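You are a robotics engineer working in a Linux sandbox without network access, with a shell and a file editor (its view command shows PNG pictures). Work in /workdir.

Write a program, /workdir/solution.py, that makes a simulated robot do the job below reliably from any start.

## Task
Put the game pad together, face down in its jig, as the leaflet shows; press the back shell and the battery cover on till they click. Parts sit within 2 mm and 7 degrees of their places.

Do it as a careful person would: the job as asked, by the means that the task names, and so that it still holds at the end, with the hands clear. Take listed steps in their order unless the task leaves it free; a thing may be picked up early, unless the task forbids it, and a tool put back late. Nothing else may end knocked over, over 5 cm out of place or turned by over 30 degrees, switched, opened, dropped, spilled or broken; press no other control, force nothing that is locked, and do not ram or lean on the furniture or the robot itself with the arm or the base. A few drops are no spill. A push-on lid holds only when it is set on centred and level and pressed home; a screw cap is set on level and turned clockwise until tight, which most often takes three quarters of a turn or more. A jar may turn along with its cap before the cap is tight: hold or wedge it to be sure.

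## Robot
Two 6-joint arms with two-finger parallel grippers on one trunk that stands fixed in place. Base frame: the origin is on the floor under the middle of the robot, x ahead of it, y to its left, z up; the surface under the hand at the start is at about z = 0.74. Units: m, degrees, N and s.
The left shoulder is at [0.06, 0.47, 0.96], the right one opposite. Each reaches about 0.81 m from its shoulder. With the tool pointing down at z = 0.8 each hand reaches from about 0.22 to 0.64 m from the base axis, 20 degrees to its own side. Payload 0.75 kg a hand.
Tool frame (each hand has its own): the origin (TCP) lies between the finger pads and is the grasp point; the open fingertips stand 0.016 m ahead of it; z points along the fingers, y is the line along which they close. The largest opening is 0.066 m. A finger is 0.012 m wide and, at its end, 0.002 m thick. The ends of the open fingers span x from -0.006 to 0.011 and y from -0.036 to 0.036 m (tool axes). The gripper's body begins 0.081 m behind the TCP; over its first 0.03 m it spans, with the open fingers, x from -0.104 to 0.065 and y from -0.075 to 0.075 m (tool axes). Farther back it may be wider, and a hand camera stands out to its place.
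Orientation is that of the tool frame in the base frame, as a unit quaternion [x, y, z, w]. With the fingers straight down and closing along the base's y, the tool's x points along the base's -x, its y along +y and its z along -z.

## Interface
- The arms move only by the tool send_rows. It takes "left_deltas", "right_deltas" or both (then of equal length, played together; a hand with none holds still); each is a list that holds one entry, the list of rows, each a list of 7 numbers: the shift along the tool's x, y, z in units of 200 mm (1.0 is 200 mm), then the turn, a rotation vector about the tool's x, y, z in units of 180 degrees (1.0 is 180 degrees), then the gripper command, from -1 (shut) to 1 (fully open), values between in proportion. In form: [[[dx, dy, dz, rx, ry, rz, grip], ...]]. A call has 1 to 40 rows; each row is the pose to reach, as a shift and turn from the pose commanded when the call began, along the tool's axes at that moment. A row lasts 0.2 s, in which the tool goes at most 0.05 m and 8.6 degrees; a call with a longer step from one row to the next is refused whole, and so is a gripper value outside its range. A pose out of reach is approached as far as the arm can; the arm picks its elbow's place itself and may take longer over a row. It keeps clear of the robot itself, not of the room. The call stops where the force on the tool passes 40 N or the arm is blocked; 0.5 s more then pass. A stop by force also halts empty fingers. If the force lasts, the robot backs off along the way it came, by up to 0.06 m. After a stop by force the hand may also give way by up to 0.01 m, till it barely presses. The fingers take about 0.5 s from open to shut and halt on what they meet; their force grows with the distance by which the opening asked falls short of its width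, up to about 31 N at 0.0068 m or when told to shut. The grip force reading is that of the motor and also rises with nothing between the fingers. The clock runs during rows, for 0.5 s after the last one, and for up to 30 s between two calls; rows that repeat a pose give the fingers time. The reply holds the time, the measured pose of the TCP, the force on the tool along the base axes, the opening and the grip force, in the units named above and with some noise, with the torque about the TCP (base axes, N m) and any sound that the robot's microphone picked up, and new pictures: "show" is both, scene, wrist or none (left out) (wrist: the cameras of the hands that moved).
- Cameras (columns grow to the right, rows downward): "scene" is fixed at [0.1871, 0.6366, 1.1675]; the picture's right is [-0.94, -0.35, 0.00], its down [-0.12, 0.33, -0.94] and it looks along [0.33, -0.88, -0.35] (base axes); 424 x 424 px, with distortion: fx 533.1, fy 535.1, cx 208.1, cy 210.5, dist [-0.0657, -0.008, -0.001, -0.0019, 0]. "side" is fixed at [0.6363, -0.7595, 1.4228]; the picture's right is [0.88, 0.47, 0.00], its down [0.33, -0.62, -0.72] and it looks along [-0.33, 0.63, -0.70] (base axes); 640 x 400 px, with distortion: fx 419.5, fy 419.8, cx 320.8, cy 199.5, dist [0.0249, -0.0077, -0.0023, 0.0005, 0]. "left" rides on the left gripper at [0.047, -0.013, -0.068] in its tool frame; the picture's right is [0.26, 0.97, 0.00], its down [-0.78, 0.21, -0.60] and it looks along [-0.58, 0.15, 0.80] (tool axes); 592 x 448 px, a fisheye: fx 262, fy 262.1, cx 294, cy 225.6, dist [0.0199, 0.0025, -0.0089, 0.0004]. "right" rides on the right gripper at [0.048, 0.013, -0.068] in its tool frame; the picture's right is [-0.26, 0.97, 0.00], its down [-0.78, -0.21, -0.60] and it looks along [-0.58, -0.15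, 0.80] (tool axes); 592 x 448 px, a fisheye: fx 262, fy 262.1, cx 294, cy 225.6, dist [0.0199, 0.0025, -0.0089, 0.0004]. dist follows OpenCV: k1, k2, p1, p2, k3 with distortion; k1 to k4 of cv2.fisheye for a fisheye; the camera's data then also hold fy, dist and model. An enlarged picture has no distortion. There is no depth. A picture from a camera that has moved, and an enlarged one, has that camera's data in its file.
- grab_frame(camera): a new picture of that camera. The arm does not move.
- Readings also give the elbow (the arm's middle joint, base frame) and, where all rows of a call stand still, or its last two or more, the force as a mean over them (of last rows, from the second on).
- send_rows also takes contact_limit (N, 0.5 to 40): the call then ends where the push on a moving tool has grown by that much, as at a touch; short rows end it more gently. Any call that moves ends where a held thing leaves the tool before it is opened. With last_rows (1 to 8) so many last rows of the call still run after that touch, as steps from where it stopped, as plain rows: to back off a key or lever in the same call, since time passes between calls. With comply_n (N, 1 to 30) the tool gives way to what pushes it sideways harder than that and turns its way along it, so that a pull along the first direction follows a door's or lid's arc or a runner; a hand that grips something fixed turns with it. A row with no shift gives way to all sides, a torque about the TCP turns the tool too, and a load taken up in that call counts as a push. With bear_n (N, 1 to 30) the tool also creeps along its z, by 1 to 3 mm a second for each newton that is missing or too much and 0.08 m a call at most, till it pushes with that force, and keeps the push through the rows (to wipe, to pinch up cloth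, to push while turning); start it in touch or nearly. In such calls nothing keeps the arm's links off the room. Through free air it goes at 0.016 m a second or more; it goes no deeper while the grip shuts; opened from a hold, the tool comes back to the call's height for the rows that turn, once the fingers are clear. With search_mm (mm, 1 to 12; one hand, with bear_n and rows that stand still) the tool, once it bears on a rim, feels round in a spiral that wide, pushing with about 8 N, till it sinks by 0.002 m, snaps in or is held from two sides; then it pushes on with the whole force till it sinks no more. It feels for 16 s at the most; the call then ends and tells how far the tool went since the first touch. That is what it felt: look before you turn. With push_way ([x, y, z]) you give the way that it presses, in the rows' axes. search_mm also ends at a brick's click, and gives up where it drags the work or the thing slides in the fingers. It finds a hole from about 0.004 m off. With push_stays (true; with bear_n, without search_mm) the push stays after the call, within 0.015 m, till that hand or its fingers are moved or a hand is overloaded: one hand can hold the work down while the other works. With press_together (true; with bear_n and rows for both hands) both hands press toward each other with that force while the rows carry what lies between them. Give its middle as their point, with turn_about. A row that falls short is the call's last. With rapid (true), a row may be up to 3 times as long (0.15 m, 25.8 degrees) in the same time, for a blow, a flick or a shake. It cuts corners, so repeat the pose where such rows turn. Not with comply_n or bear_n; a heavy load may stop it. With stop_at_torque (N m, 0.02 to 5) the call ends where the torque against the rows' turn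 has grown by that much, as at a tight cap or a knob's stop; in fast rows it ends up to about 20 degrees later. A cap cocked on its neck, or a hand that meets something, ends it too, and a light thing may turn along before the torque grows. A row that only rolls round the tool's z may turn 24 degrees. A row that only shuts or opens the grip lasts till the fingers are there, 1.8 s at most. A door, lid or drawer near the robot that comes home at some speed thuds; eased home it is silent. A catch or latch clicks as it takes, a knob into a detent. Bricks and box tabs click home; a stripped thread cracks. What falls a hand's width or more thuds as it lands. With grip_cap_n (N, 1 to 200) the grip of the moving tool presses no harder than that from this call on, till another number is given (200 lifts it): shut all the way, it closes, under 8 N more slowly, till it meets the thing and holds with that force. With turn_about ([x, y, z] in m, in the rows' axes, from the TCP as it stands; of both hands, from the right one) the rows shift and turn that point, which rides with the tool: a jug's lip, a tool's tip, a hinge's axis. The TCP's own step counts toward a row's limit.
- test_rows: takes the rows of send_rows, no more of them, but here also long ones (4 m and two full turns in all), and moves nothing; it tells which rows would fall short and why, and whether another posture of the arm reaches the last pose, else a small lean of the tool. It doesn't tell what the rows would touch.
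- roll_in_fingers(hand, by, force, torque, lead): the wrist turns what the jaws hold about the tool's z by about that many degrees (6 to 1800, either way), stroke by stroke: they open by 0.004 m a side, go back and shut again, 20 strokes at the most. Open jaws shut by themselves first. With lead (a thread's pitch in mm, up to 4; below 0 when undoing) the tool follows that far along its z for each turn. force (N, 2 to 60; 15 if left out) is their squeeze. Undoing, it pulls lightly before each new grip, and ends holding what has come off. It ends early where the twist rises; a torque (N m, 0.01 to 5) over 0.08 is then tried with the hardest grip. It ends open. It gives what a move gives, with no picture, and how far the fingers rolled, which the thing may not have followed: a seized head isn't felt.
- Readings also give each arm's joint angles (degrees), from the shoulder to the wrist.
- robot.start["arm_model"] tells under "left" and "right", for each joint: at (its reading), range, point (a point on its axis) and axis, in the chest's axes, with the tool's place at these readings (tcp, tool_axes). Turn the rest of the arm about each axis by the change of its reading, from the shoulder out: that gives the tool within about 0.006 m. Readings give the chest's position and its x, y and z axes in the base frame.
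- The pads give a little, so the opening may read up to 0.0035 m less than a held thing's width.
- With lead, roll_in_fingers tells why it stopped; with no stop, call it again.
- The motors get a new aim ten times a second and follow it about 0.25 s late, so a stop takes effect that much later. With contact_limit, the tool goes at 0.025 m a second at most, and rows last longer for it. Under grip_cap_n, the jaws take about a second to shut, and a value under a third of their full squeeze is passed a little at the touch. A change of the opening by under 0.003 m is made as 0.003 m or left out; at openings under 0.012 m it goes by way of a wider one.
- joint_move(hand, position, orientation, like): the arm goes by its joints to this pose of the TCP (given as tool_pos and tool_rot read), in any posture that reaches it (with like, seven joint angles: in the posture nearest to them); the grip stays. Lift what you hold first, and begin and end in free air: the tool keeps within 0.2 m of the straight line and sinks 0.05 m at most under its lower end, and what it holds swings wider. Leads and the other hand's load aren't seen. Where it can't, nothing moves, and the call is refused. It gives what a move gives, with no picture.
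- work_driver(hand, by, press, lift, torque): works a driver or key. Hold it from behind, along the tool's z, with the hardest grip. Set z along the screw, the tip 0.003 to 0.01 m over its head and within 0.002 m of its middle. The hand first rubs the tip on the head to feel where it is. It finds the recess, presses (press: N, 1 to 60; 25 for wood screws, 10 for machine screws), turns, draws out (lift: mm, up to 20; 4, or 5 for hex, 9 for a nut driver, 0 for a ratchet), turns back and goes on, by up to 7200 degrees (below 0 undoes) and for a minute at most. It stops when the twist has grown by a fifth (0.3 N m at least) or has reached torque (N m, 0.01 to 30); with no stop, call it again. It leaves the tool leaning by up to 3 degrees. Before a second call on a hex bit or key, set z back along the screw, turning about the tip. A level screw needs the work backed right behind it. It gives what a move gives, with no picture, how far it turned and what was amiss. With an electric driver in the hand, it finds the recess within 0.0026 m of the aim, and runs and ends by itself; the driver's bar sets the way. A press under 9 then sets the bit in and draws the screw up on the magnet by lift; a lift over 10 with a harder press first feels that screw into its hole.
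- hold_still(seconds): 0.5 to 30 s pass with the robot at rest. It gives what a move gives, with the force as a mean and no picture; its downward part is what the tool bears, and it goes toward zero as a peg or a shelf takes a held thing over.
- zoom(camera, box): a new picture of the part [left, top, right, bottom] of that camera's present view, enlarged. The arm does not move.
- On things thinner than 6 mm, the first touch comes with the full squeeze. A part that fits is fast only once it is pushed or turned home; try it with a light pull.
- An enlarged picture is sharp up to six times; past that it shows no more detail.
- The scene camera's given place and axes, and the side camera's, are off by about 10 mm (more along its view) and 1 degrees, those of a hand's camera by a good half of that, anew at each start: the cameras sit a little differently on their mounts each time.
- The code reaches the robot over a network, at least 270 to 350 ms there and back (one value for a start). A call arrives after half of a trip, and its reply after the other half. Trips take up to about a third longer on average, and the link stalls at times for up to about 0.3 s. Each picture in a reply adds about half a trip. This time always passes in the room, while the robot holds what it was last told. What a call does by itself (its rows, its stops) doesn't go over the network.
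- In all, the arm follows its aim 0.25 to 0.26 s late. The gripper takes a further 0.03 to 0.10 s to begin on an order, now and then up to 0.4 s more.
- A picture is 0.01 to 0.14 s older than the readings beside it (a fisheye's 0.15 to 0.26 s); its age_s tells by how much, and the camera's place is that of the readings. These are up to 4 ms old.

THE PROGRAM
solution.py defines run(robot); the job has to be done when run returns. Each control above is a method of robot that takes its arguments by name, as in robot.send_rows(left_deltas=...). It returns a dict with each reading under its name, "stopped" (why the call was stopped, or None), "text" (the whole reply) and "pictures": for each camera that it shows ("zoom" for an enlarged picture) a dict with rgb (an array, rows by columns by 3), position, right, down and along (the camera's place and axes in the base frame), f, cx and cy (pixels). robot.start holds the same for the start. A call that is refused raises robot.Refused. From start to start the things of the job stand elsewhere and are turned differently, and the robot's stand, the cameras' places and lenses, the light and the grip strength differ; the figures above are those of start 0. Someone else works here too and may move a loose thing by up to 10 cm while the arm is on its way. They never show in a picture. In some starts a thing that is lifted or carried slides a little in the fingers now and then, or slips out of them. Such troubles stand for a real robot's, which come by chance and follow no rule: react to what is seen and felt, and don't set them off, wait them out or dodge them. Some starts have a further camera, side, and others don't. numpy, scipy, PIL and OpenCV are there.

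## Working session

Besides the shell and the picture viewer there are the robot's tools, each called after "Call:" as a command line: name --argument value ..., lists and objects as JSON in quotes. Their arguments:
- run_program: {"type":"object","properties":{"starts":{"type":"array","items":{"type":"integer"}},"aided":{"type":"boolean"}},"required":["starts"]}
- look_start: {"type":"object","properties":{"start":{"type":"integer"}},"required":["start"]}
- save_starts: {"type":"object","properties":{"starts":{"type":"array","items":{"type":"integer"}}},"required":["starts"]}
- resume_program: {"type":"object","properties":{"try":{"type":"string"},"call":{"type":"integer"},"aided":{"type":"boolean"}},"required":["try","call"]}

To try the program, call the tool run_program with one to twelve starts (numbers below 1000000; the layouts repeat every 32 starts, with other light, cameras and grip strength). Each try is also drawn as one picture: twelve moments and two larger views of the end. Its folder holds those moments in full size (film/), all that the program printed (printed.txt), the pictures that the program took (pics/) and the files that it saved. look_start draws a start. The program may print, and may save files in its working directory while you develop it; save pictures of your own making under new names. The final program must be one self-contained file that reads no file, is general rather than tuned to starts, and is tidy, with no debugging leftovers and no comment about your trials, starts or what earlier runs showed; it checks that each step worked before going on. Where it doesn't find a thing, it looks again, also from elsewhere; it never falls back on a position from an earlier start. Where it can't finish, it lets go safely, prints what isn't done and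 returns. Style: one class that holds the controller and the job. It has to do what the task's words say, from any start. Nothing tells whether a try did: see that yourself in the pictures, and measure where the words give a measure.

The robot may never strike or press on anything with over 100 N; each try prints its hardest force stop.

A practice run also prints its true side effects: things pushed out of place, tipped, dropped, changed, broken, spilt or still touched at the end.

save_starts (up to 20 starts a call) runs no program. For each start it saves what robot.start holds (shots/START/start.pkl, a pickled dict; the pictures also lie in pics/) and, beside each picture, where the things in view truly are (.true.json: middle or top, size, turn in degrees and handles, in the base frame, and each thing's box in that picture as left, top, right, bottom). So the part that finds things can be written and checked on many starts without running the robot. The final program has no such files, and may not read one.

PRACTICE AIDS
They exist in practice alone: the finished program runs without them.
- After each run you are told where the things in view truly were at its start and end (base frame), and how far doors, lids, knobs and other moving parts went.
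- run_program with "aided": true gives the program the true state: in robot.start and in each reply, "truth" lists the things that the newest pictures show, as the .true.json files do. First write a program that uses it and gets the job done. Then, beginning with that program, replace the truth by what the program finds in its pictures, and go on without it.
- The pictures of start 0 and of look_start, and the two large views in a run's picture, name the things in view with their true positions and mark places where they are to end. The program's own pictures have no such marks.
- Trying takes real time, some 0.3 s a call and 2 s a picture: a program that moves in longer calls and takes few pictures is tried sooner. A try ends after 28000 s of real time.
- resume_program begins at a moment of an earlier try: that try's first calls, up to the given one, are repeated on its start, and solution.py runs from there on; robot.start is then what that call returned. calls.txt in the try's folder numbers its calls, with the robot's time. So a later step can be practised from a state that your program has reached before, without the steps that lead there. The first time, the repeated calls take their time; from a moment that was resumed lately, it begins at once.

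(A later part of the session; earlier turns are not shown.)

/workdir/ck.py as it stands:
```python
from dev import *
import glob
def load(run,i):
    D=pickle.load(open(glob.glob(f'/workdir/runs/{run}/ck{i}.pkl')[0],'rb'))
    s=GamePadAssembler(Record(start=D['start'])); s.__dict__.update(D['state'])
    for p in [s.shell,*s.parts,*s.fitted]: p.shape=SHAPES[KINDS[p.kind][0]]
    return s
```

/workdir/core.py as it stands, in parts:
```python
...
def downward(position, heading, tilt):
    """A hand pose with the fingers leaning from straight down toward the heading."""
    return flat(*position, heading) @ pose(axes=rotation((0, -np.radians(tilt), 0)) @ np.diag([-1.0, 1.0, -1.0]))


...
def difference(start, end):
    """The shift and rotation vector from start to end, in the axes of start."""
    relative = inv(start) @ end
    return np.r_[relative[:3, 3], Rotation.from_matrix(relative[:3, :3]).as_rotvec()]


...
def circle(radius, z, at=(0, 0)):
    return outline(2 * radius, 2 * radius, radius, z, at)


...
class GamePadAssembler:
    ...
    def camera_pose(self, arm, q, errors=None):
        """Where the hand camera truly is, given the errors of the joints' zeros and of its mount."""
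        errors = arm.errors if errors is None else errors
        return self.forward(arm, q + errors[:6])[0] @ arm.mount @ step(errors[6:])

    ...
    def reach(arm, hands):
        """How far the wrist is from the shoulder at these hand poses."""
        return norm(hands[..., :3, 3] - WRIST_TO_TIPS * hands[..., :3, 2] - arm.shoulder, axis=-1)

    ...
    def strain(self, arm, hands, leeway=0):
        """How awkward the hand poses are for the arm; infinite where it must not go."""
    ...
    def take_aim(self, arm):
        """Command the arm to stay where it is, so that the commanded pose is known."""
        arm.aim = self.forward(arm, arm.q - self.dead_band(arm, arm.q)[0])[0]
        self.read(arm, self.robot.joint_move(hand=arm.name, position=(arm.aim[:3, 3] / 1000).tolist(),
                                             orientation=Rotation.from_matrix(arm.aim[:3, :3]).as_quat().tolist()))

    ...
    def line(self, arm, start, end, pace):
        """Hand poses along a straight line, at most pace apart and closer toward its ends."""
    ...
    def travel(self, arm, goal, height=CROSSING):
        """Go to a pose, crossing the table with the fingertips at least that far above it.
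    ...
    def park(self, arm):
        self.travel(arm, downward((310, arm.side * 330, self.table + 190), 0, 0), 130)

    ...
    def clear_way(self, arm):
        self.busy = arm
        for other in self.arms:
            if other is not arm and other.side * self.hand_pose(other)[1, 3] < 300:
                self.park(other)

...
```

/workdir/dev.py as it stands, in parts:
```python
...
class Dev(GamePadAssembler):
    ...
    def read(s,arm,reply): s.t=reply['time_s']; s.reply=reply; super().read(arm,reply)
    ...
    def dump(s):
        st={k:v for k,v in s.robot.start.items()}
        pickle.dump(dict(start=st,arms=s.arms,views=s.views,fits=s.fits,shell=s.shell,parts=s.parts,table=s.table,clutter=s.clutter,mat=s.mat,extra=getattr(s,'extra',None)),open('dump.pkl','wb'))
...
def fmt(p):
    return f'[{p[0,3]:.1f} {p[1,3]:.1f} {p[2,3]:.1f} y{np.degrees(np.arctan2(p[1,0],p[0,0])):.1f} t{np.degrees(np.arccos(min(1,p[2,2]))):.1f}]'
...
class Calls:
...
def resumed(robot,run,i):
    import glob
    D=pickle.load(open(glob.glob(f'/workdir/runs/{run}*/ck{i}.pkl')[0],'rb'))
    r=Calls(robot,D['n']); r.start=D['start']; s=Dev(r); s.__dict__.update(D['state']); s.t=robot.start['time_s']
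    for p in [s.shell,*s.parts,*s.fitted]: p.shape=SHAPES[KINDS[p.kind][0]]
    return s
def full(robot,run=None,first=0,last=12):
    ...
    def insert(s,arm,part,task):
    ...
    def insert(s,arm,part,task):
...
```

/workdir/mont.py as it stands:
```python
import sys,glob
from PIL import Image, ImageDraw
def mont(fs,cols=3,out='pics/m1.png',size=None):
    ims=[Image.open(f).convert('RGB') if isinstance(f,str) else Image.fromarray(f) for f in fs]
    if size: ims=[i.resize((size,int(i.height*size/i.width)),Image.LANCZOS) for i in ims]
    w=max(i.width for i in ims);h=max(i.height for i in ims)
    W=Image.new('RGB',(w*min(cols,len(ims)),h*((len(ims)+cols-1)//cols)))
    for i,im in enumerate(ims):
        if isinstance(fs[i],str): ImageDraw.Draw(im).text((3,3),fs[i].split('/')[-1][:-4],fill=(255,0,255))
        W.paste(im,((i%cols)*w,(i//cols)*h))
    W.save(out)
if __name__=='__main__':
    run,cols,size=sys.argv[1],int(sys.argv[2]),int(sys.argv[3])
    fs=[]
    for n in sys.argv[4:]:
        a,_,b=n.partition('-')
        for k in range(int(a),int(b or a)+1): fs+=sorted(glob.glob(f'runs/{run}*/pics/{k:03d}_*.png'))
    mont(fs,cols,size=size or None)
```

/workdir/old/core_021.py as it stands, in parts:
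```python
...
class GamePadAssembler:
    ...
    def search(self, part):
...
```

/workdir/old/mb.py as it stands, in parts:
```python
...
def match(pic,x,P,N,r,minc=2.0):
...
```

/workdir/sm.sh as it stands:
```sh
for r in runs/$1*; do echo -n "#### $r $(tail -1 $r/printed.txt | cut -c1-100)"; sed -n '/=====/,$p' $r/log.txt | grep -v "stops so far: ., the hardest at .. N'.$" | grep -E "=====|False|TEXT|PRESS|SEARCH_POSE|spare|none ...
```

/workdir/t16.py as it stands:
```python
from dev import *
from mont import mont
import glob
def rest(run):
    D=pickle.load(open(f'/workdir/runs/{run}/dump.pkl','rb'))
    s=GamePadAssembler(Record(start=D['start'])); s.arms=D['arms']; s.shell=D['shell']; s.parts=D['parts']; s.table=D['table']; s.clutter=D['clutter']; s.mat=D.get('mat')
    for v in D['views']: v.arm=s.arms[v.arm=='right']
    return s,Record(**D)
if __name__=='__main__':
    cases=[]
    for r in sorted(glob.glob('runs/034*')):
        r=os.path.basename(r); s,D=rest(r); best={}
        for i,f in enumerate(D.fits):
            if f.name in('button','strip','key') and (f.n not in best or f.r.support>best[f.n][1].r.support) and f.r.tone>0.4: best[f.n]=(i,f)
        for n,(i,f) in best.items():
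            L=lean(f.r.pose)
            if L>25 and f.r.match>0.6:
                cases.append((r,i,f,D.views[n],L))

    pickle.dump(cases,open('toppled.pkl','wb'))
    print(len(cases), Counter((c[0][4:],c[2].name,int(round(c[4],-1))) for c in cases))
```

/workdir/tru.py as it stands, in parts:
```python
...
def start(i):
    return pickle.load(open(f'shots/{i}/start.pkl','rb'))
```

```bash
cd /workdir && sh sm.sh 038 | sed -E 's/< *[0-9.]+ SEARCH_POSE True[^>]*>/o/g' | cut -c1-1000; grep -n -B6 -A3 "STOP" runs/038_start134/log.txt | cut -c1-170
```

```text
#### runs/038_start130 done 1136.2 |dire op. |star R < 258.1 BEST_SEAT None> < 258.1 INSERT False>ps. |oran ps. |oran ps. |crea ps.pt. |crea ops. |rubb Rpp. |rubb Rpp. |boar Rpp. |back p.*P. |batt Rps. |cove Rps.*P. |end 
#### runs/038_start133 done 1187.6 |dire op. |star ps. |oran R < 279.2 TEXT ['stopped in row 1 (left hand): the held thing left the to> < 281.4 HELD False 0.0 chg [ 0. 0. 0. 0. 0. -0.] [-149.3 -38.1 14.6> < 281.4 PICK_UP False> < 302.2 HELD False 0.0 chg [ 0. -0. -0. -0. -0. -0.] [-146.1 -43.4 15.6> < 302.2 PICK_UP False> op. |oran ps. |crea ops. |crea ps. |rubb Rpp. |rubb Rpp. |boar Rpp. |back R < 845.5 SEARCH_POSE False [577.5 -330.7 747.0 y106.9 t7.3] 0.74 391> op.*P. |batt Rp.pt. |cove Rps.*P. |end 
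#### runs/038_start134 done 1667.9 |dire R < 149.6 SEARCH_POSE False [343.6 40.0 740.4 y158.7 t1.0] 0.82 171>ps. |star R < 298.9 SEARCH_POSE False [327.6 -82.8 743.6 y165.0 t76.8] 0.71 101> o o op. |oran ps. |oran ps. |crea ops.pt. |crea ps. |rubb R < 757.5 HELD False 43.4 chg [-0. -0. 0. 0. -0. 0.] [-258.1 39.8 28.8> < 757.5 PICK_UP False>pp. |rubb p. |boar Rp < 948.4 HELD False 0.0 chg [ 0. 0. 0. 0. 0. -0.] [66.3 -160.3 10.1 > < 948.4 PICK_UP False> op < 990.9 HELD False 0.0 chg [-0. -0. 0. 0. 0. -0.] [68.4 -159.8 12.6 > < 990.9 PICK_UP False> op <1032.3 HELD False 0.0 chg [ 0. 0. -0. 0. 0. -0.] [64.1 -157.9 9.9 y> <1032.3 PICK_UP False> op <1074.2 HELD False 0.0 chg [ 0. 0. 0. -0. -0. 0.] [61.8 -157.1 6.4 y> <1074.2 PICK_UP False> opp <1166.2 HELD False 45.5 chg [ 0. -0. 0. -0. 0. -0.] [-17.7 10.1 20.7 > <1172.2 SEATING False> o <1236.2 TEXT ['stopped in row 19 (left hand): the force on the tool pas> <1245.7 HELD False 0.0 chg [-0. -0. 0. -0. -0. 0.] [-27.3 32.0 28.7 y> <1245.7 PICK
#### runs/038_start135 FAILED the board cannot be brought into its place 813.1 |dire R o ops. |star Rps. |oran Rps. |oran p. |crea ops.pt. |crea ops. |rubb R < 618.5 SEARCH_POSE False [374.4 188.6 753.7 y-2.8 t0.2] 1.0 510> < 618.5 EXAMINE False [375.5 188.2 753.7 y86.6 t0.0]>pp. |rubb p. |boar R
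#### runs/038_start136 FAILED the battery cannot be brought into its place 1376.1 |dire R o o o op. |star Rp. |oran p. |oran ps. |crea ps.pt.pt. |crea ops. |rubb Rpp. |rubb Rpps. |boar R opp. |back R o op.*P. |batt R
#### runs/038_start137 done 1210.1 |dire opsssssssss. |star Rp. |oran Rp. |oran ops. |crea ops. |crea ops. |rubb Rpps. |rubb Rpps. |boar Rpp. |back p.*P. |batt Rp. |cove Rps.*P. |end 
#### runs/038_start139 FAILED the direction key cannot be brought into its place 255.4 |dire R o
#### runs/038_start144 done 1350.3 |dire R o ops. |star R o ops. |oran R < 355.9 SEARCH_POSE False [459.2 88.5 746.7 y-27.2 t75.0] 0.39 -43> < 355.9 EXAMINE False [462.2 94.5 740.4 y-90.0 t0.0]> < 361.6 SEARCH_POSE False [439.2 98.5 745.3 y-164.2 t79.6] 0.26 -81> < 361.6 EXAMINE False [441.0 93.5 740.4 y45.0 t0.0]> o o op. |oran pss. |crea opss. |crea ops. |rubb Rpps. |rubb Rp < 871.0 TEXT ['stopped in row 7 (right hand): the held thing left the t> < 871.0 HELD False 0.0 chg [-0. -0. 0. -0. 0. -0.] [-73.9 -157.0 15.2> < 871.0 PICK_UP False>pp. |boar R oppps. |back p.*P. |batt Rps. |cove Rp.*P. |end 
833-1208.8   cr 4 [ 3.45 19.59 -5.03] [-2.38  1.69 -3.96] 
834-1213.1   cr 4 [ 3.79 19.47 -4.66] [-3.01 -0.55 -3.07] 
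835-1217.3   cr 4 [ 3.84 20.17 -4.33] [-3.63 -2.83 -3.37] 
836-1221.6   cr 4 [ 3.91 20.32 -3.76] [-4.45 -5.26 -2.59] 
837-1226.1   cr 4 [ 3.76 21.1  -3.02] [-5.33 -7.74 -2.28] 
838-1230.5   cr 4 [ 3.19 22.64 -2.41] [ -6.36 -10.5   -1.76] 
839:1236.2 STOP stopped in row 19 (left hand): the force on the tool passed its limit at 45 N (the readings are from after the stop); the commanded pose is now the measur
840-1236.2 TEXT ['stopped in row 19 (left hand): the force on the tool passed its limit at 45 N (the readings are from after the stop); the commanded pose is now the meas
841-1236.2   cr 4 [ 3.27 20.68 -1.61] [ -8.61 -13.53  -2.03] 
842-1240.4   cr 3 [ 9.44  6.94 14.82] [-10.93 -18.59   3.73] 
```

```bash
cd /workdir && sed -n '/===== 8 /,/===== 9 /p' runs/038_start134/log.txt | grep -vE "^ *[0-9.]+ fit|UNKNOWN|stops so far" | sed -E 's/ +/ /g; s/ F \[[^]]*\]//' | cut -c1-140 | awk '$1<1000 || ($1>1100 && $1<1215)' | grep -vE "^ ?[0-9.]+ mv" | head -70
```

```text
 863.5 ===== 8 board call 342
 863.5 PLAN board [577.8 208.8 753.7 y-88.1 t0.0] left STRETCH c28.6 w46 l-2 tilt50 rch525 off [0. 0.] spare [330.0 -80.0 740.2 y-15.0 t0.0]
 869.2 EXAMINE True [580.2 214.6 755.1 y-88.3 t0.0]
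 869.2 PLAN board [580.2 214.6 755.1 y-88.3 t0.0] left STRETCH c28.7 w46 l-2 tilt50 rch527 off [0. 0.] spare [330.0 -80.0 740.2 y-15.0 t0.0]
 877.1 cr 3 [-0.9 1.98 -0.29] [-0.43 -0.32 0.39] 
 879.0 cr 3 [-0.71 1.53 0.66] [-0.6 -0.94 0.74] 
 880.8 cr 3 [-0.8 1.6 1.78] [-0.72 -1.53 0.79] 
 882.7 cr 4 [1.3 1.66 0.7 ] [-1.54 -1.75 1.33] 
 884.5 cr 3 [0.29 1.61 1.44] [-1.41 -2.15 1.45] 
 886.1 SET_GRIP 0 -> 45.1 14.8
 888.4 HELD True 45.1 chg [-0.51 -0.17 -0.2 -0.29 -0.09 0.41] [-222.5 101.5 30.4 y2.4 t0.6]
 888.4 PICK_UP True
 897.8 HELD True 45.1 chg [ 0.2 -0. 0.03 -0.03 0.11 0.03] [76.5 -148.9 14.6 y76.7 t1.1]
 904.1 LAY_DOWN
 904.1 PLAN board [330.0 -80.0 740.2 y-15.0 t0.0] left c9.1 w46 l0 tilt35 off [-15. 0.] 
 907.5 EXAMINE True [320.6 -80.5 740.0 y-13.1 t0.1]
 907.5 PLAN board [320.6 -80.5 740.0 y-13.1 t0.1] left c9.4 w46 l0 tilt35 off [-15. 0.] 
 917.1 cr 4 [-10.79 1.09 3.24] [-3.63 3.39 0.74] 
 920.1 cr 4 [-10.36 1.5 3.36] [-5.38 3.37 1.93] 
 923.2 cr 4 [-12.37 0.36 3.42] [-6.68 3.21 3.07] 
 926.5 cr 4 [-9.12 0.82 6.09] [-8.45 2.5 3.79] 
 929.6 cr 4 [-9.15 0.48 5.41] [-9.78 2.64 5.06] 
 932.6 cr 4 [-9.49 0.76 7.53] [-11.19 2.74 5.87] 
 935.9 cr 4 [-13.06 0.23 6.99] [-12.52 2.68 7.47] 
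 939.3 cr 4 [-14.88 -0.98 8.16] [-14.05 1.55 8.32] 
 943.1 PROBE 4 [-8.36 0.11 11.36] [-16.01 -0.22 8.86] 
 946.2 SET_GRIP 0 -> 0.0 0.1
 948.4 HELD False 0.0 chg [ 0. 0. 0. 0. 0. -0.] [66.3 -160.3 10.1 y78.9 t3.2]
 948.4 PICK_UP False
 950.0 PLAN board [314.6 -70.9 740.2 y-11.7 t3.2] left c8.6 w46 l-2 tilt30 off [-32. 0.] 
 953.7 SEARCH_POSE True [320.4 -80.6 739.7 y-13.3 t0.1] 0.97 242
 953.7 EXAMINE True [320.4 -80.6 739.7 y-13.3 t0.1]
 953.7 PLAN board [320.4 -80.6 739.7 y-13.3 t0.1] left c9.3 w46 l0 tilt35 off [-15. 0.] 
 963.9 cr 3 [-6.26 2. 9.61] [-2.67 3.36 -0.58] 
 967.0 cr 4 [-6.86 3.17 1.7 ] [-3.94 4.22 0.5 ] 
 969.6 cr 4 [-7.45 0.85 2.9 ] [-4.51 4.48 1.41] 
 972.2 cr 4 [-6.59 3.37 3.16] [-6.14 4.91 2.09] 
 974.9 cr 4 [-8.47 3.23 3.26] [-7.11 5.36 2.73] 
 977.7 cr 4 [-6.66 1.82 5.14] [-7.93 5.05 3.35] 
 980.3 cr 4 [-6.07 3.53 4.78] [-9.24 5.53 4.06] 
 983.0 cr 4 [-5.29 2.45 5.26] [-9.79 5.95 4.92] 
 985.6 PROBE 4 [-5.36 1.82 6.96] [-10.39 6.32 5.02] 
 988.6 SET_GRIP 0 -> 0.0 1.2
 990.9 HELD False 0.0 chg [-0. -0. 0. 0. 0. -0.] [68.4 -159.8 12.6 y79.0 t2.8]
 990.9 PICK_UP False
 992.5 PLAN board [315.0 -73.0 740.2 y-11.5 t2.8] left c8.9 w46 l-2 tilt30 off [-32. 0.] 
 995.9 SEARCH_POSE True [320.4 -79.6 739.6 y-13.9 t0.1] 0.97 242
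 995.9 EXAMINE True [320.4 -79.6 739.6 y-13.9 t0.1]
 995.9 PLAN board [320.4 -79.6 739.6 y-13.9 t0.1] left c9.2 w46 l0 tilt35 off [-15. 0.] 
1101.2 cr 3 [-6.74 3.47 3.86] [-0.67 0.95 -1. ] 
1103.8 cr 4 [-9.04 2.78 1.32] [-0.29 0.91 -0.78] 
1106.7 cr 3 [-6.7 4.38 3.85] [-0.95 0.77 -0.59] 
1109.3 cr 4 [-9.29 3.02 0.63] [-0.27 0.76 -0.83] 
1112.4 PROBE 4 [-9.61 2.16 2.06] [-0.06 0.36 -0.9 ] 
1114.0 SET_GRIP 0 -> 45.1 15.3
1116.2 HELD True 45.1 chg [-0.06 -0.37 -0.59 -0.63 -2.54 -0.97] [46.7 -156.6 8.2 y67.1 t0.5]
1116.2 PICK_UP True
1116.2 BEST_SEAT [0.0 0.0 23.0 y0.0 t0.0]
1124.4 HELD True 45.1 chg [ 0.53 -0.08 -1.03 0.28 -9.22 -0.07] [-17.7 -3.1 28.3 y4.3 t5.6]
1131.8 cr 4 [-2.29 13.17 -5.84] [-1.77 2.8 -4.09] 
1135.2 cr 4 [-2.07 12.99 -5.93] [-3.03 2.39 -3.43] 
1138.7 cr 4 [-2.07 12.96 -6.19] [-4.21 1.93 -2.9 ] 
1142.1 cr 4 [-1.26 12.39 -5.13] [-5.54 1.31 -2.33] 
1145.5 cr 4 [-1.17 13.21 -6.47] [-6.57 1.07 -1.6 ] 
1149.0 cr 4 [ 4.45 16.23 -5.9 ] [-8.43 0.53 -0.62] 
1152.8 cr 4 [ 6.94 19.48 -6.83] [-8.81 -0.66 -0.94] 
1157.3 cr 4 [ 7.15 19.48 -6.01] [-8.85 -2.7 -0.81] 
1161.5 PROBE 4 [ 8.21 20.07 0.04] [-9.25 -4.88 -1.11] 
1166.2 HELD False 45.5 chg [ 0. -0. 0. -0. 0. -0.] [-17.7 10.1 20.7 y4.4 t2.8]
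1166.2 INSERT True
```

```bash
cd /workdir && awk '($1>888 && $1<921) || ($1>1074 && $1<1128)' runs/038_start134/log.txt | grep -E " mv |PLAN|TEXT" | sed -E 's/ +/ /g' | cut -c1-150; python - <<'E'
from t16 import *
s,D=rest('038_start134')
for a in s.arms: print(a.name,np.degrees(a.limits).T, np.degrees(a.errors[:6]),np.degrees(a.bias),np.degrees(a.slack))
a=s.arms[0]
for v in D.views:
    if v.arm is a:
        h=s.camera_pose(a,v.q)@a.tips
        if h[1,3]<-40 and h[0,3]<345: print(v.n,h[:3,3].round(),np.degrees(v.q).round(1),(h[:3,3]-216*h[:3,2]).round())
E
```

```text
 888.4 mv l [581. 216. 774.] err [-1.73 0.95 -0.31] [ 0.04 0.09 -0.18] F [-4.0, 0.5, -1.1] rch 517
 897.8 mv l [329. -80. 751.] err [-4.01 -1.27 6.83] [-0.83 1.04 -0.72] F [-2.9, 13.9, 5.9] rch 528
 899.8 mv l [329. -80. 744.] err [-9.18 -0.3 9.38] [-1.46 2.74 -0.94] F [-1.8, 15.2, 5.7] rch 529
 904.1 mv l [319. -80. 776.] err [-9.91 2.2 -2.8 ] [-2.18 3.37 0.46] F [-1.2, 9.5, -0.2] rch 534
 904.1 PLAN board [330.0 -80.0 740.2 y-15.0 t0.0] left c9.1 w46 l0 tilt35 off [-15. 0.] 
 907.5 mv l [316. -76. 811.] err [-7.81 -2.95 -0.21] [-1.75 3.16 -0.53] F [2.2, -9.9, -2.2] rch 544
 907.5 PLAN board [320.6 -80.5 740.0 y-13.1 t0.1] left c9.4 w46 l0 tilt35 off [-15. 0.] 
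 911.1 mv l [306. -77. 748.] err [-9.62 -0.56 1.49] [-1.62 3.14 -0.42] F [2.3, -8.1, -2.7] rch 542
 914.1 mv l [306. -77. 743.] err [-8.84 0.01 5.21] [-1.6 2.92 -0.83] F [1.7, -7.1, -0.1] rch 540
1074.2 mv l [302. -68. 760.] err [-5.03 6.63 -7.19] [-1.34 2.48 -0.58] F [-1.0, 6.7, -2.0] rch 528
1075.8 PLAN board [317.9 -66.4 740.2 y-16.0 t2.3] left c8.0 w46 l-2 tilt30 off [-32. 0.] 
1078.7 mv l [287. -58. 810.] err [-0.47 2.08 -4.74] [-1.46 1.78 -1.21] F [1.5, -9.3, -2.4] rch 525
1078.7 PLAN board [324.4 -56.0 740.0 y-25.8 t0.1] left c8.6 w46 l0 tilt35 off [-15. 0.] 
1083.0 mv l [311. -50. 749.] err [-8.34 7.06 -3.93] [-0.63 3.2 -0.94] F [-0.1, 2.2, -0.4] rch 486
1086.1 mv l [312. -49. 742.] err [-8.44 3.52 0.49] [-0.19 2.57 -1.29] F [-0.6, -2.6, -0.6] rch 487
1116.2 mv l [303. -48. 758.] err [-6.28 6.01 -6.97] [-0.42 2.92 -1.17] F [-1.1, 7.8, -1.6] rch 483
1124.4 mv l [476. 18. 778.] err [-4.53 16.85 -9.58] [-0.61 3.84 -4.41] F [-5.8, 2.8, 2.8] rch 530
left [[-175.   -104.      2.   -114.59    0.   -175.  ]
 [ 175.     70.    178.    114.59  126.    175.  ]] [-1.39 -0.49  0.46  5.36 -1.51  1.3 ] [ 0.03 -0.05 -0.08  0.04 -0.05  0.03] [-0.03  0.12  0.02  0.17  0.15  0.17]
right [[-175.   -104.      2.   -114.59    0.   -175.  ]
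 [ 175.     70.    178.    114.59  126.    175.  ]] [-0.59 -0.18  0.41 -0.58  0.99  2.16] [ 0.02 -0.06  0.09 -0.11  0.   -0.04] [-0.04  0.06 -0.03  0.13  0.03  0.01]
39 [324. -80. 759.] [ 79.8  56.6  69.5 -69.2  51.9 105.8] [164. -43. 899.]
103 [325. -81. 758.] [ 80.2  57.4  68.9 -70.9  53.1 105.8] [160. -44. 894.]
104 [308. -79. 811.] [ 76.7  50.1  61.9 -39.4  59.3  75.9] [196. -56. 994.]
105 [297. -78. 750.] [ 77.9  56.1  62.8 -42.3  55.1  83.5] [184. -57. 933.]
106 [280. -65. 812.] [ 77.3  49.   61.3 -31.3  65.5  74.1] [ 191.  -58. 1009.]
107 [299. -76. 750.] [ 77.7  55.7  63.9 -43.2  54.3  84.7] [186. -55. 933.]
108 [281. -66. 810.] [ 77.4  49.4  61.2 -32.2  65.2  75.2] [ 189.  -58. 1006.]
109 [302. -74. 753.] [ 77.4  54.7  65.4 -43.9  53.1  84.6] [188. -50. 934.]
110 [284. -61. 809.] [ 77.2  47.9  64.4 -33.4  63.   75.9] [ 190.  -51. 1003.]
111 [303. -67. 749.] [ 76.7  52.5  70.7 -45.1  48.1  83.4] [191. -35. 931.]
112 [287. -56. 805.] [ 76.4  45.7  69.6 -33.7  57.6  73.3] [194. -37. 999.]
113 [303. -43. 745.] [ 74.6  47.   83.1 -48.   37.3  79.2] [200.   5. 928.]
114 [296. -42. 751.] [ 75.2  45.6  84.3 -47.8  37.5  80.7] [194.   6. 935.]
```

```bash
cd /workdir && awk '{t=$0} /89[0-9]\.|90[0-4]\./' runs/038_start134/calls.txt | cut -c1-120 | head; head -3 runs/038_start134/calls.txt | cut -c1-200; cat > t40.py <<'E'
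import glob,re,numpy as np,sys
E=[]
for r in sorted(sum((glob.glob(f'runs/{k}*') for k in sys.argv[1:]),[])):
    bad=[]
    for l in open(r+'/log.txt'):
        m=re.match(r' *([\d.]+) +mv (.) \[([^\]]*)\] err \[([^\]]*)\] \[([^\]]*)\]',l)
        if m:
            p,e,a=(np.array(x.split(),float) for x in m.groups()[2:])
            E.append((np.linalg.norm(e),np.linalg.norm(a),p[2]))
            if np.linalg.norm(a)>1.6 or np.linalg.norm(e)>6.5: bad.append(f'{m[1]}{m[2]}{p.astype(int).tolist()}:{np.linalg.norm(e):.0f}/{np.linalg.norm(a):.1f}'.replace(' ',''))
    if bad: print(r[5:],len(bad),*bad[:3])
E=np.array(E); print(len(E),np.percentile(E[:,:2],[50,90,99,99.8],axis=0).round(2).T)
E
python t40.py 035 037; python t40.py 038 036
```

```text
356 897.8 s send_rows
357 898.1 s zoom
358 899.8 s send_rows
359 901.5 s send_rows
360 904.1 s send_rows
1 0.9 s joint_move
2 4.8 s send_rows
3 5.8 s joint_move
035_start3 1 712.5r[526,-144,761]:7/0.4
035_start33 2 530.7r[565,-60,764]:7/0.2 905.9r[572,-102,792]:8/0.7
035_start39 1 266.7l[479,-87,761]:7/0.6
035_start69 1 600.3r[476,-137,777]:80/28.5
035_start70 2 316.5r[356,-118,787]:7/0.8 621.7r[475,-18,778]:130/59.3
037_start17 1 670.1r[475,-99,777]:29/8.1
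037_start49 1 134.1r[450,-76,901]:9/0.7
037_start50 1 463.3r[475,-109,761]:7/0.6
037_start51 1 624.5r[590,-140,766]:7/0.7
3528 [[1.31 2.48 4.2  7.17]
 [0.24 0.4  0.58 0.75]]
036_start103 1 883.4l[478,-10,761]:7/0.3
036_start106 1 1134.1r[370,-79,754]:62/7.8
036_start107 13 1420.5l[474,0,790]:7/0.6 1438.6l[473,1,788]:7/0.8 1453.9l[390,-24,767]:8/0.7
036_start96 1 217.1r[461,-139,788]:88/41.5
036_start99 1 1122.9l[350,-1,747]:18/0.5
038_start130 2 768.9l[532,151,821]:9/0.7 1029.6r[592,-311,795]:8/0.8
038_start133 3 749.4l[570,140,760]:8/0.5 751.7l[570,140,752]:7/0.5 980.3l[360,3,791]:11/1.1
038_start134 49 281.7l[326,-79,749]:8/1.1 286.2l[325,-79,778]:10/1.7 551.9l[376,173,789]:8/1.6
038_start135 5 364.0l[509,104,765]:7/0.5 706.2r[478,-17,761]:7/0.4 794.0r[435,149,824]:10/0.6
038_start136 2 235.4l[443,-68,794]:7/0.6 786.1r[524,-47,764]:8/0.5
038_start137 1 643.6l[508,155,755]:7/0.6
038_start139 3 219.3l[592,15,795]:7/0.4 235.2l[591,14,795]:20/1.5 247.0l[590,14,793]:9/0.6
038_start144 2 154.1r[375,61,793]:7/0.6 163.1r[374,62,759]:11/0.9
3159 [[ 1.4   2.98  9.21 19.26]
 [ 0.25  0.46  2.32  5.19]]
```

```bash
cd /workdir && cat > solution.py <<'E'
import sys
sys.path.insert(0,'/workdir')
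from dev import *
def run(robot):
    print(robot.start['text'][:1500])
    s=resumed(robot,'038_start134',8)
    arm=s.arms[0]; s.read(arm,robot.start); s.take_aim(arm)
    s.travel(arm,downward((400,100,s.table+120),-30,10))
    def test(poses):
        d=[[*(difference(arm.aim,p@inv(arm.mount@arm.tips))/np.repeat([200,np.pi],3)).tolist(),1.0] for p in poses]
        return robot.test_rows(left_deltas=[d])
    r=test([downward((x,-80,s.table+10),-15,50) for x in range(400,290,-10)])
    print(r.keys()); print(r['text'][:1500])
E
```

```text
(no output)
```

Call:
resume_program --try "038_start134" --call 356

```text
start 134: the program ran to its end; ended at 905 s after 3 calls; force stops 0; side effects: none; picture: runs/039_start134/film.png
truly, at the start (base frame, m): orange pad button middle [0.355, -0.115, 0.746], turned 148.0 degrees; cream pad button middle [0.376, 0.181, 0.746], turned -37.0 degrees; cream pad button middle [0.292, -0.064, 0.746], turned -71.0 degrees; orange pad button middle [0.291, -0.105, 0.746], turned -25.0 degrees; direction key middle [0.342, 0.044, 0.746], turned 159.0 degrees; start key strip middle [0.444, 0.148, 0.745], turned 91.0 degrees; contact rubber middle [0.516, 0.256, 0.756], turned -88.0 degrees; contact rubber middle [0.52, 0.18, 0.756], turned -88.0 degrees; pad circuit board middle [0.579, 0.22, 0.758], turned -88.0 degrees; battery pack middle [0.573, 0.055, 0.744], turned -10.0 degrees; back shell middle [0.492, -0.276, 0.749], turned 152.0 degrees; battery cover middle [0.403, 0.244, 0.746], turned 131.0 degrees; front shell middle [0.475, 0.0, 0.759], turned -90.0 degrees; alcohol bottle middle [0.375, -0.382, 0.783], turned -80.0 degrees; polish bottle middle [0.3, -0.382, 0.776], turned -95.0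 degrees; swab tube middle [0.455, -0.381, 0.783], turned -85.0 degrees
truly, at the end (base frame, m): orange pad button middle [0.463, -0.042, 0.753], turned 146.0 degrees; cream pad button middle [0.487, -0.042, 0.753], turned 33.0 degrees; cream pad button middle [0.475, -0.054, 0.753], turned -74.0 degrees; orange pad button middle [0.475, -0.03, 0.753], turned -117.0 degrees; direction key middle [0.475, 0.042, 0.753], turned 90.0 degrees; start key strip middle [0.469, 0.0, 0.753], turned 90.0 degrees; contact rubber middle [0.475, 0.042, 0.761], turned 0.0 degrees; contact rubber middle [0.475, -0.042, 0.761], turned -90.0 degrees; pad circuit board middle [0.324, -0.08, 0.744], turned -13.0 degrees; battery pack middle [0.573, 0.055, 0.744], turned -10.0 degrees; back shell middle [0.492, -0.276, 0.749], turned 152.0 degrees; battery cover middle [0.403, 0.244, 0.746], turned 131.0 degrees; front shell middle [0.475, 0.0, 0.759], turned -90.0 degrees; polish bottle middle [0.3, -0.382, 0.776], turned -95.0 degrees; alcohol bottle middle [0.375, -0.382, 0.783], turned -80.0 degrees; swab tube middle [0.455, -0.381, 0.783], turned -85.0 degrees
time_s: 897.8
left_tool_pos: [0.3092, -0.0883, 0.7809]
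left_tool_rot: [0.157, 0.871, -0.03, 0.465]
left_ft_force: [-3.5, 13.9, 5.4]
left_ft_torque: [0.12, -0.13, 0.3]
left_opening: 0.0451
left_grip_force: 15.1
left_joint angles: [80.2, 57.4, 0.0, 68.9, -70.9, 53.1, 105.8]
left_elbow: [0.108, 0.189, 1.071]
left hand out of reach, approached as far as the arm can: row 37 (row 37: the arm would meet the robot's body; short by 0.012 m and 0.0 degrees)
right_tool_pos: [0.316, -0.3221, 0.9491]
right_tool_rot: [-0.02, 1.0, 0.012, 0.012]
right_ft_force: [0.4, 0.1, -0.7]
right_ft_torque: [0.02, 0.03, 0.03]
right_opening: 0.0168
right_grip_force: 0.0
right_joint angles: [29.6, -8.8, 0.0, 121.8, 0.7, 65.2, 27.0]
right_elbow: [0.0709, -0.4641, 1.2661]
left joints allow a turn about the tool's z of: [80.0, -70.0]
chest position: [-0.0001, -0.0002, 0.9599]
chest axes: [[1.0, 0.0, 0.0], [0.0, 1.0, 0.0], [0.0, 0.0, 1.0]]
dict_keys(['stopped', 'text', 'left hand would fall short', 'pictures'])
left hand would fall short: row 9, 10, 11 (row 9: the arm would meet the robot's body; short by 0.01 m and 0.0 degrees; no clear posture reaches the last pose from here; it does with the tool turned by [-9.0, 2.0, -11.0] degrees about the base axes)
```

```bash
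cd /workdir && cat > solution.py <<'E'
import sys,re
sys.path.insert(0,'/workdir')
from dev import *
def run(robot):
    s=Dev(Calls(robot)); out=[]; rng=np.random.default_rng(0)
    for a in s.arms: s.take_aim(a); s.park(a)
    for arm,n in zip(s.arms,(260,60)):
        s.clear_way(arm); s.travel(arm,downward((400,arm.side*100,s.table+120),-30*arm.side,10))
        k=0
        while k<n:
            y,z,h,t=rng.uniform(-200,300)*arm.side,s.table+rng.choice([8,8,60,170]),rng.uniform(-130,90)*arm.side,rng.uniform(-35,50)
            P=[downward((x,y,z),h,t) for x in range(400,190,-10)]
            P=[p for p in P if np.isfinite(s.strain(arm,p))]
            if len(P)<10 or P[-1][0,3]>260: continue
            k+=1
            d=[[*(difference(arm.aim,p@inv(arm.mount@arm.tips))/np.repeat([200,np.pi],3)).tolist(),1.0] for p in P]
            try: r=robot.test_rows(**{arm.name+'_deltas':[d]})
            except robot.Refused as e: continue
            out.append((arm.name,np.array(P),r['text']))
    pickle.dump(out,open('keepout.pkl','wb')); print(len(out))
E
```

```text
(no output)
```

Call:
run_program --starts '[128]'

```text
start 128: the program ran to its end; ended at 145 s after 327 calls; force stops 0; side effects: none; picture: runs/040_start128/film.png
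truly, at the start (base frame, m): orange pad button middle [0.443, -0.268, 0.746], turned 130.0 degrees; cream pad button middle [0.396, -0.19, 0.746], turned 77.0 degrees; cream pad button middle [0.342, -0.079, 0.746], turned -178.0 degrees; orange pad button middle [0.392, -0.101, 0.746], turned 5.0 degrees; direction key middle [0.445, -0.337, 0.746], turned -120.0 degrees; start key strip middle [0.298, 0.009, 0.745], turned 23.0 degrees; contact rubber middle [0.492, 0.122, 0.756], turned -117.0 degrees; contact rubber middle [0.457, 0.054, 0.756], turned -117.0 degrees; pad circuit board middle [0.529, 0.06, 0.758], turned -117.0 degrees; battery pack middle [0.362, -0.416, 0.744], turned 24.0 degrees; back shell middle [0.558, -0.349, 0.749], turned 78.0 degrees; battery cover middle [0.345, -0.277, 0.746], turned -60.0 degrees; ribbed rest middle [0.502, 0.074, 0.747], turned -117.0 degrees; front shell middle [0.475, -0.15, 0.759], turned -90.0 degrees; polish bottle middle [0.3, -0.532, 0.776], turned -95.0 degrees; alcohol bottle middle [0.375, -0.532, 0.783], turned -80.0 degrees
truly, at the end (base frame, m): orange pad button middle [0.443, -0.268, 0.746], turned 130.0 degrees; cream pad button middle [0.396, -0.19, 0.746], turned 77.0 degrees; cream pad button middle [0.342, -0.079, 0.746], turned -178.0 degrees; orange pad button middle [0.392, -0.101, 0.746], turned 5.0 degrees; direction key middle [0.445, -0.337, 0.746], turned -120.0 degrees; start key strip middle [0.298, 0.009, 0.745], turned 23.0 degrees; contact rubber middle [0.492, 0.122, 0.756], turned -117.0 degrees; contact rubber middle [0.457, 0.054, 0.756], turned -117.0 degrees; pad circuit board middle [0.529, 0.06, 0.758], turned -117.0 degrees; battery pack middle [0.362, -0.416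, 0.744], turned 24.0 degrees; back shell middle [0.558, -0.349, 0.749], turned 78.0 degrees; battery cover middle [0.345, -0.277, 0.746], turned -60.0 degrees; front shell middle [0.475, -0.15, 0.759], turned -90.0 degrees; yellow lead middle [0.372, 0.331, 0.743]; ribbed rest middle [0.502, 0.074, 0.747], turned -117.0 degrees; yellow plug middle [0.484, 0.297, 0.746], turned -90.0 degrees
320
```

```bash
cd /workdir && cat > t41.py <<'E'
import pickle,re,numpy as np,cv2
from collections import Counter
out=pickle.load(open('runs/040_start128/keepout.pkl','rb'))
print(Counter(re.sub(r'[-\d.]+','#',re.sub(r'row [\d, ]+','row ',t))[:110] for _,_,t in out).most_common(6))
im=np.full((500,1400,3),255,np.uint8); B=[]; OK=[]
for name,P,t in out:
    m=re.search(r'short: row ([\d, ]+)',t); bad=[int(x)-1 for x in m[1].replace(',',' ').split()] if m else []
    sd=1 if name=='left' else -1
    for i,p in enumerate(P):
        w=p[:3,3]-216*p[:3,2]; c=(0,0,255) if i in bad else (0,170,0)
        if i in bad and 'body' not in t: c=(255,0,0)
        cv2.circle(im,(int(700-2*w[1]*sd),int(640-2*w[0])),2,c,-1)
        (B if i in bad else OK).append((w[0],w[1]*sd,w[2],i==(bad or [0])[0], 'body' in t))
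for x in (100,150,200,250): cv2.line(im,(0,640-2*x),(1400,640-2*x),(200,200,200)); cv2.putText(im,str(x),(0,640-2*x),0,.5,(0,0,0))
for y in range(-300,301,100): cv2.line(im,(700-2*y,0),(700-2*y,500),(200,200,200)); cv2.putText(im,str(y),(700-2*y,495),0,.5,(0,0,0))
cv2.imwrite('pics/m1.png',im); B=np.array(B); F=B[(B[:,3]>0)&(B[:,4]>0)]
print(F[np.argsort(-F[:,0])][:12,:3].round())
E
python t41.py
```

```text
[("left hand would fall short: row (row : the arm would meet the robot's body; short by # m and # degrees; no cle", 161), ('every row is in reach', 119), ("right hand would fall short: row (row : the arm would meet the robot's body; short by # m and # degrees; no cl", 40)]
[[292. 346. 981.]
 [291. 101. 907.]
 [287. 260. 942.]
 [286. 343. 923.]
 [279. 278. 926.]
 [279. 165. 930.]
 [277. 221. 936.]
 [277.  -4. 934.]
 [275. 381. 922.]
 [275. 335. 940.]
 [274.  86. 944.]
 [271. 199. 942.]]
```

View /workdir/pics/m1.png

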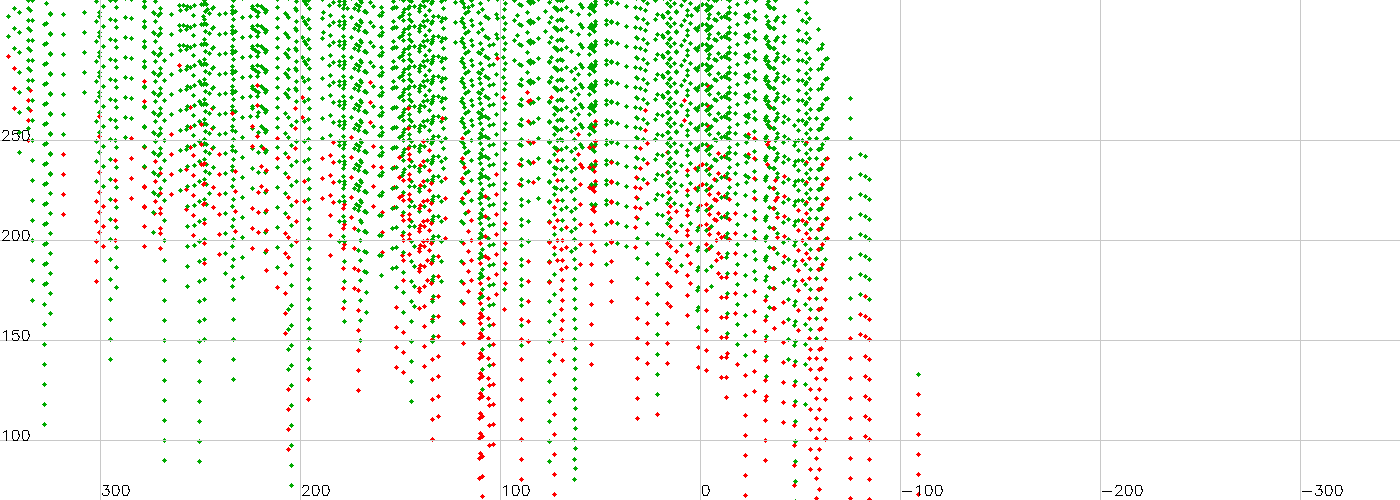

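```bash
cd /workdir && cat > t42.py <<'E'
import pickle,re,numpy as np
np.set_printoptions(linewidth=200,suppress=True,precision=0)
out=pickle.load(open('runs/040_start128/keepout.pkl','rb')); rows=[]
for name,P,t in out:
    m=re.search(r'short: row ([\d, ]+)',t); sd=1 if name=='left' else -1
    i=int(m[1].replace(',',' ').split()[0])-1 if m else len(P)-1; p=P[i]
    h=np.degrees(np.arctan2(-p[0,1],p[1,1]))*sd; tilt=np.degrees(np.arcsin(p[2,0]))
    rows.append((bool(m),p[0,3],p[1,3]*sd,p[2,3]-740,h,-tilt,*(p[:3,3]-216*p[:3,2])[:1],(p[:3,3]-110*p[:3,2])[0]))
R=np.array(rows)
for z in (8,60,170):
    print('z',z)
    for lo,hi in [(-35,-15),(-15,5),(5,20),(20,35),(35,51)]:
        S=R[(abs(R[:,3]-z)<1)&(R[:,5]>=lo)&(R[:,5]<hi)]; F=S[S[:,0]>0]
        print('  tilt',lo,hi,'free',int((S[:,0]==0).sum()),'tipx',np.sort(F[:,1])[::-1][:14],'wrist',np.sort(F[:,6])[::-1][:4], np.sort(F[:,6])[:2])
F=R[(R[:,0]>0)&(R[:,1]>=260)]; print(F[np.argsort(-F[:,1])][:22,1:])
E
python t42.py
```

```text
z 8
  tilt -35 -15 free 7 tipx [260. 260. 260. 250. 250. 250. 250. 250. 240. 240. 230. 220. 220. 220.] wrist [279. 279. 275. 274.] [229. 233.]
  tilt -15 5 free 3 tipx [250. 250. 250. 250. 250. 240. 240. 240. 240. 240. 240. 240. 240. 240.] wrist [251. 251. 249. 249.] [211. 217.]
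  tilt 5 20 free 0 tipx [260. 260. 250. 250. 250. 250. 250. 250. 250. 250. 250. 250. 250. 250.] wrist [251. 247. 243. 242.] [189. 195.]
  tilt 20 35 free 0 tipx [280. 280. 270. 270. 270. 270. 270. 260. 260. 260. 260. 260. 260. 250.] wrist [277. 277. 259. 258.] [158. 160.]
  tilt 35 51 free 2 tipx [300. 290. 290. 280. 280. 280. 280. 280. 280. 280. 270. 260. 250. 220.] wrist [291. 286. 275. 249.] [137. 141.]
z 60
  tilt -35 -15 free 6 tipx [260. 230. 230. 230. 220. 200. 200. 200. 200.] wrist [292. 271. 271. 263.] [198. 210.]
  tilt -15 5 free 2 tipx [230. 230. 230. 220. 220. 220. 220. 220. 220. 220. 210. 210. 210. 210.] wrist [244. 238. 237. 236.] [209. 210.]
  tilt 5 20 free 1 tipx [230. 220. 220. 220. 220. 220. 220. 220. 220. 210. 210. 210. 200. 200.] wrist [238. 236. 218. 216.] [138. 143.]
  tilt 20 35 free 2 tipx [240. 240. 240. 230. 230. 230. 230. 220. 220. 220. 210. 210. 210. 210.] wrist [270. 257. 253. 253.] [113. 122.]
  tilt 35 51 free 1 tipx [280. 280. 260. 260. 260. 230. 210. 200.] wrist [287. 248. 235. 171.] [123. 132.]
z 170
  tilt -35 -15 free 16 tipx [] wrist [] []
  tilt -15 5 free 27 tipx [] wrist [] []
  tilt 5 20 free 19 tipx [] wrist [] []
  tilt 20 35 free 18 tipx [] wrist [] []
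  tilt 35 51 free 15 tipx [] wrist [] []
[[ 300.  163.    8.   21.   43.  162.  229.]
 [ 290.    7.    8.   26.   44.  155.  221.]
 [ 290.   -6.    8.   31.   45.  160.  224.]
 [ 280.   93.    8.   -8.   34.  161.  219.]
 [ 280. -156.    8.  -43.   39.  180.  229.]
 [ 280.   35.    8.   32.   37.  170.  224.]
 [ 280.  -60.    8.   -5.   41.  137.  207.]
 [ 280. -167.   60.  -35.   47.  151.  214.]
 [ 280.   61.    8.  -13.   35.  160.  219.]
 [ 280.  212.    8.   44.   43.  173.  226.]
 [ 280.   84.    8.    5.   40.  143.  210.]
 [ 280.  263.    8.   56.   47.  192.  235.]
 [ 280.  -65.    8.   -3.   40.  141.  209.]
 [ 280. -102.   60.    2.   47.  123.  200.]
 [ 270.  130.    8.   -2.   28.  170.  219.]
 [ 270.  140.    8.   54.   29.  208.  238.]
 [ 270.  278.    8.   66.   46.  207.  238.]
 [ 270.   65.    8.   48.   28.  201.  235.]
 [ 270. -137.    8.  -29.   31.  172.  220.]
 [ 270.   89.    8.  -12.   22.  191.  230.]
 [ 260.  206.    8.   81.   44.  236.  248.]
 [ 260.  142.   60.   51.   41.  171.  215.]]
```

```bash
cd /workdir && cat > t43.py <<'E'
from ck import *
for r,i in (('038_start139',0),('038_start135',8),('038_start136',10),('037_start16',1),('037_start17',1),('037_start20',1)):
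    s=load(r,i)
    for a in s.arms:
        o=[]
        for el in (2,10,16,25):
            R=[]
            for w in ((0,50,0),(40,40,-40),(-40,40,40),(0,80,90)):
                q=np.radians([a.side*40,60,el,*w]); h=s.camera_pose(a,q)@a.tips; R.append(s.reach(a,h))
            o.append(f'{el}: {min(R):.0f}-{max(R):.0f}')
        print(r,a.name,o,np.degrees(a.errors[2]).round(1))
E
python t43.py
```

```text
038_start139 left ['2: 602-603', '10: 604-605', '16: 603-605', '25: 600-601'] -0.6
038_start139 right ['2: 601-603', '10: 603-605', '16: 602-605', '25: 598-601'] -0.0
038_start135 left ['2: 601-604', '10: 603-606', '16: 602-605', '25: 598-601'] 0.4
038_start135 right ['2: 601-604', '10: 602-605', '16: 602-605', '25: 598-601'] -0.1
038_start136 left ['2: 602-603', '10: 604-605', '16: 603-605', '25: 599-601'] -0.4
038_start136 right ['2: 601-604', '10: 603-606', '16: 603-605', '25: 599-602'] -0.3
037_start16 left ['2: 602-604', '10: 604-606', '16: 603-606', '25: 599-602'] -0.4
037_start16 right ['2: 600-604', '10: 602-606', '16: 602-606', '25: 598-602'] -0.2
037_start17 left ['2: 602-604', '10: 604-606', '16: 604-606', '25: 600-603'] -0.8
037_start17 right ['2: 601-605', '10: 603-606', '16: 602-606', '25: 598-602'] 0.4
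037_start20 left ['2: 603-605', '10: 605-607', '16: 604-606', '25: 601-603'] -0.7
037_start20 right ['2: 601-605', '10: 603-607', '16: 602-607', '25: 599-603'] -0.1
```

```bash
cd /workdir && cat > t44.py <<'E'
from t16 import *
from ck import load
S,D=rest('038_start139'); s=load('038_start139',0); a=s.arms[0]
print(a.points.round(0), a.axes.round(2))
for v in D.views[-8:]:
    h=s.camera_pose(a,v.q)@a.tips; print(v.arm.name,np.degrees(v.q).round(1),fmt(h),s.reach(a,h).round())
for j0 in (-60,-30,0,30,60,90):
    q=np.radians([j0,60,12,0,50,0]); h=s.camera_pose(a,q)@a.tips; print(j0,s.reach(a,h).round(1),end='; ')
E
python t44.py; grep -E " mv " runs/038_start139/log.txt | tail -8 | cut -c1-150
```

```text
[[  60.  470.  912.]
 [  60.  470.  960.]
 [ 121.  397. 1251.]
 [ 249.  244. 1263.]
 [ 313.  167. 1269.]
 [ 312.  168. 1164.]] [[ 0.    0.   -1.  ]
 [ 0.77  0.64  0.  ]
 [ 0.77  0.64  0.  ]
 [-0.64  0.77 -0.06]
 [ 0.77  0.64  0.  ]
 [ 0.01 -0.01  1.  ]]
left [ 38.2  68.7  26.7  11.5  54.2 -26.7] [592.7 13.0 799.9 y121.1 t149.6] 599.0
left [ 38.2  68.9  26.6  11.6  54.3 -26.5] [592.0 13.1 797.8 y121.4 t149.8] 599.0
left [ 38.2  69.   30.   12.1  52.6 -27.4] [585.2 17.3 776.1 y121.4 t151.3] 596.0
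left [ 38.2  68.8  27.1  11.9  54.  -26.8] [591.4 13.1 796.9 y121.3 t149.7] 599.0
left [ 38.1  68.6  27.3  12.   54.  -27.1] [591.7 13.9 797.3 y121.2 t149.7] 598.0
left [ 38.2  68.6  29.5  12.1  52.6 -27.1] [588.3 15.8 784.6 y121.5 t150.5] 597.0
left [ 38.2  68.3  28.2  11.8  53.7 -27. ] [590.3 14.4 795.6 y121.2 t150.0] 598.0
left [ 38.2  68.3  29.   12.1  52.9 -27.3] [589.8 14.5 791.8 y121.2 t150.0] 597.0
-60 604.0; -30 604.0; 0 604.0; 30 604.0; 60 604.0; 90 604.0;  227.8   mv l [591.  14. 794.] err [ 1.83 -0.96  5.38] [-0.29 -0.23  0.22] F [-13.1, 11.3, -0.1] rch 598
 231.3   mv l [591.  14. 794.] err [ 1.28 -0.58  4.08] [-0.24 -0.09 -0.11] F [1.5, -1.1, 0.7] rch 598
 235.2   mv l [591.  14. 795.] err [ -5.47   3.57 -18.84] [ 0.51  1.44 -0.19] F [6.2, -6.2, -6.5] rch 596
 239.3   mv l [590.  14. 793.] err [ 1.13 -1.27  3.49] [-0.09 -0.31  0.12] F [-12.1, 10.3, -0.8] rch 598
 243.1   mv l [591.  14. 794.] err [0.84 0.21 3.05] [ 0.02 -0.11  0.15] F [-11.5, 8.3, -1.0] rch 598
 247.0   mv l [590.  14. 793.] err [-2.13  1.9  -8.57] [ 0.2   0.58 -0.12] F [-3.5, 1.9, -3.4] rch 596
 251.4   mv l [591.  14. 794.] err [-0.33  0.38  1.99] [-0.05  0.13  0.04] F [-11.6, 7.8, -1.1] rch 597
 255.4   mv l [590.  14. 792.] err [-0.36  0.14 -0.29] [ 0.05 -0.01  0.13] F [10.0, -7.1, -2.5] rch 597
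```

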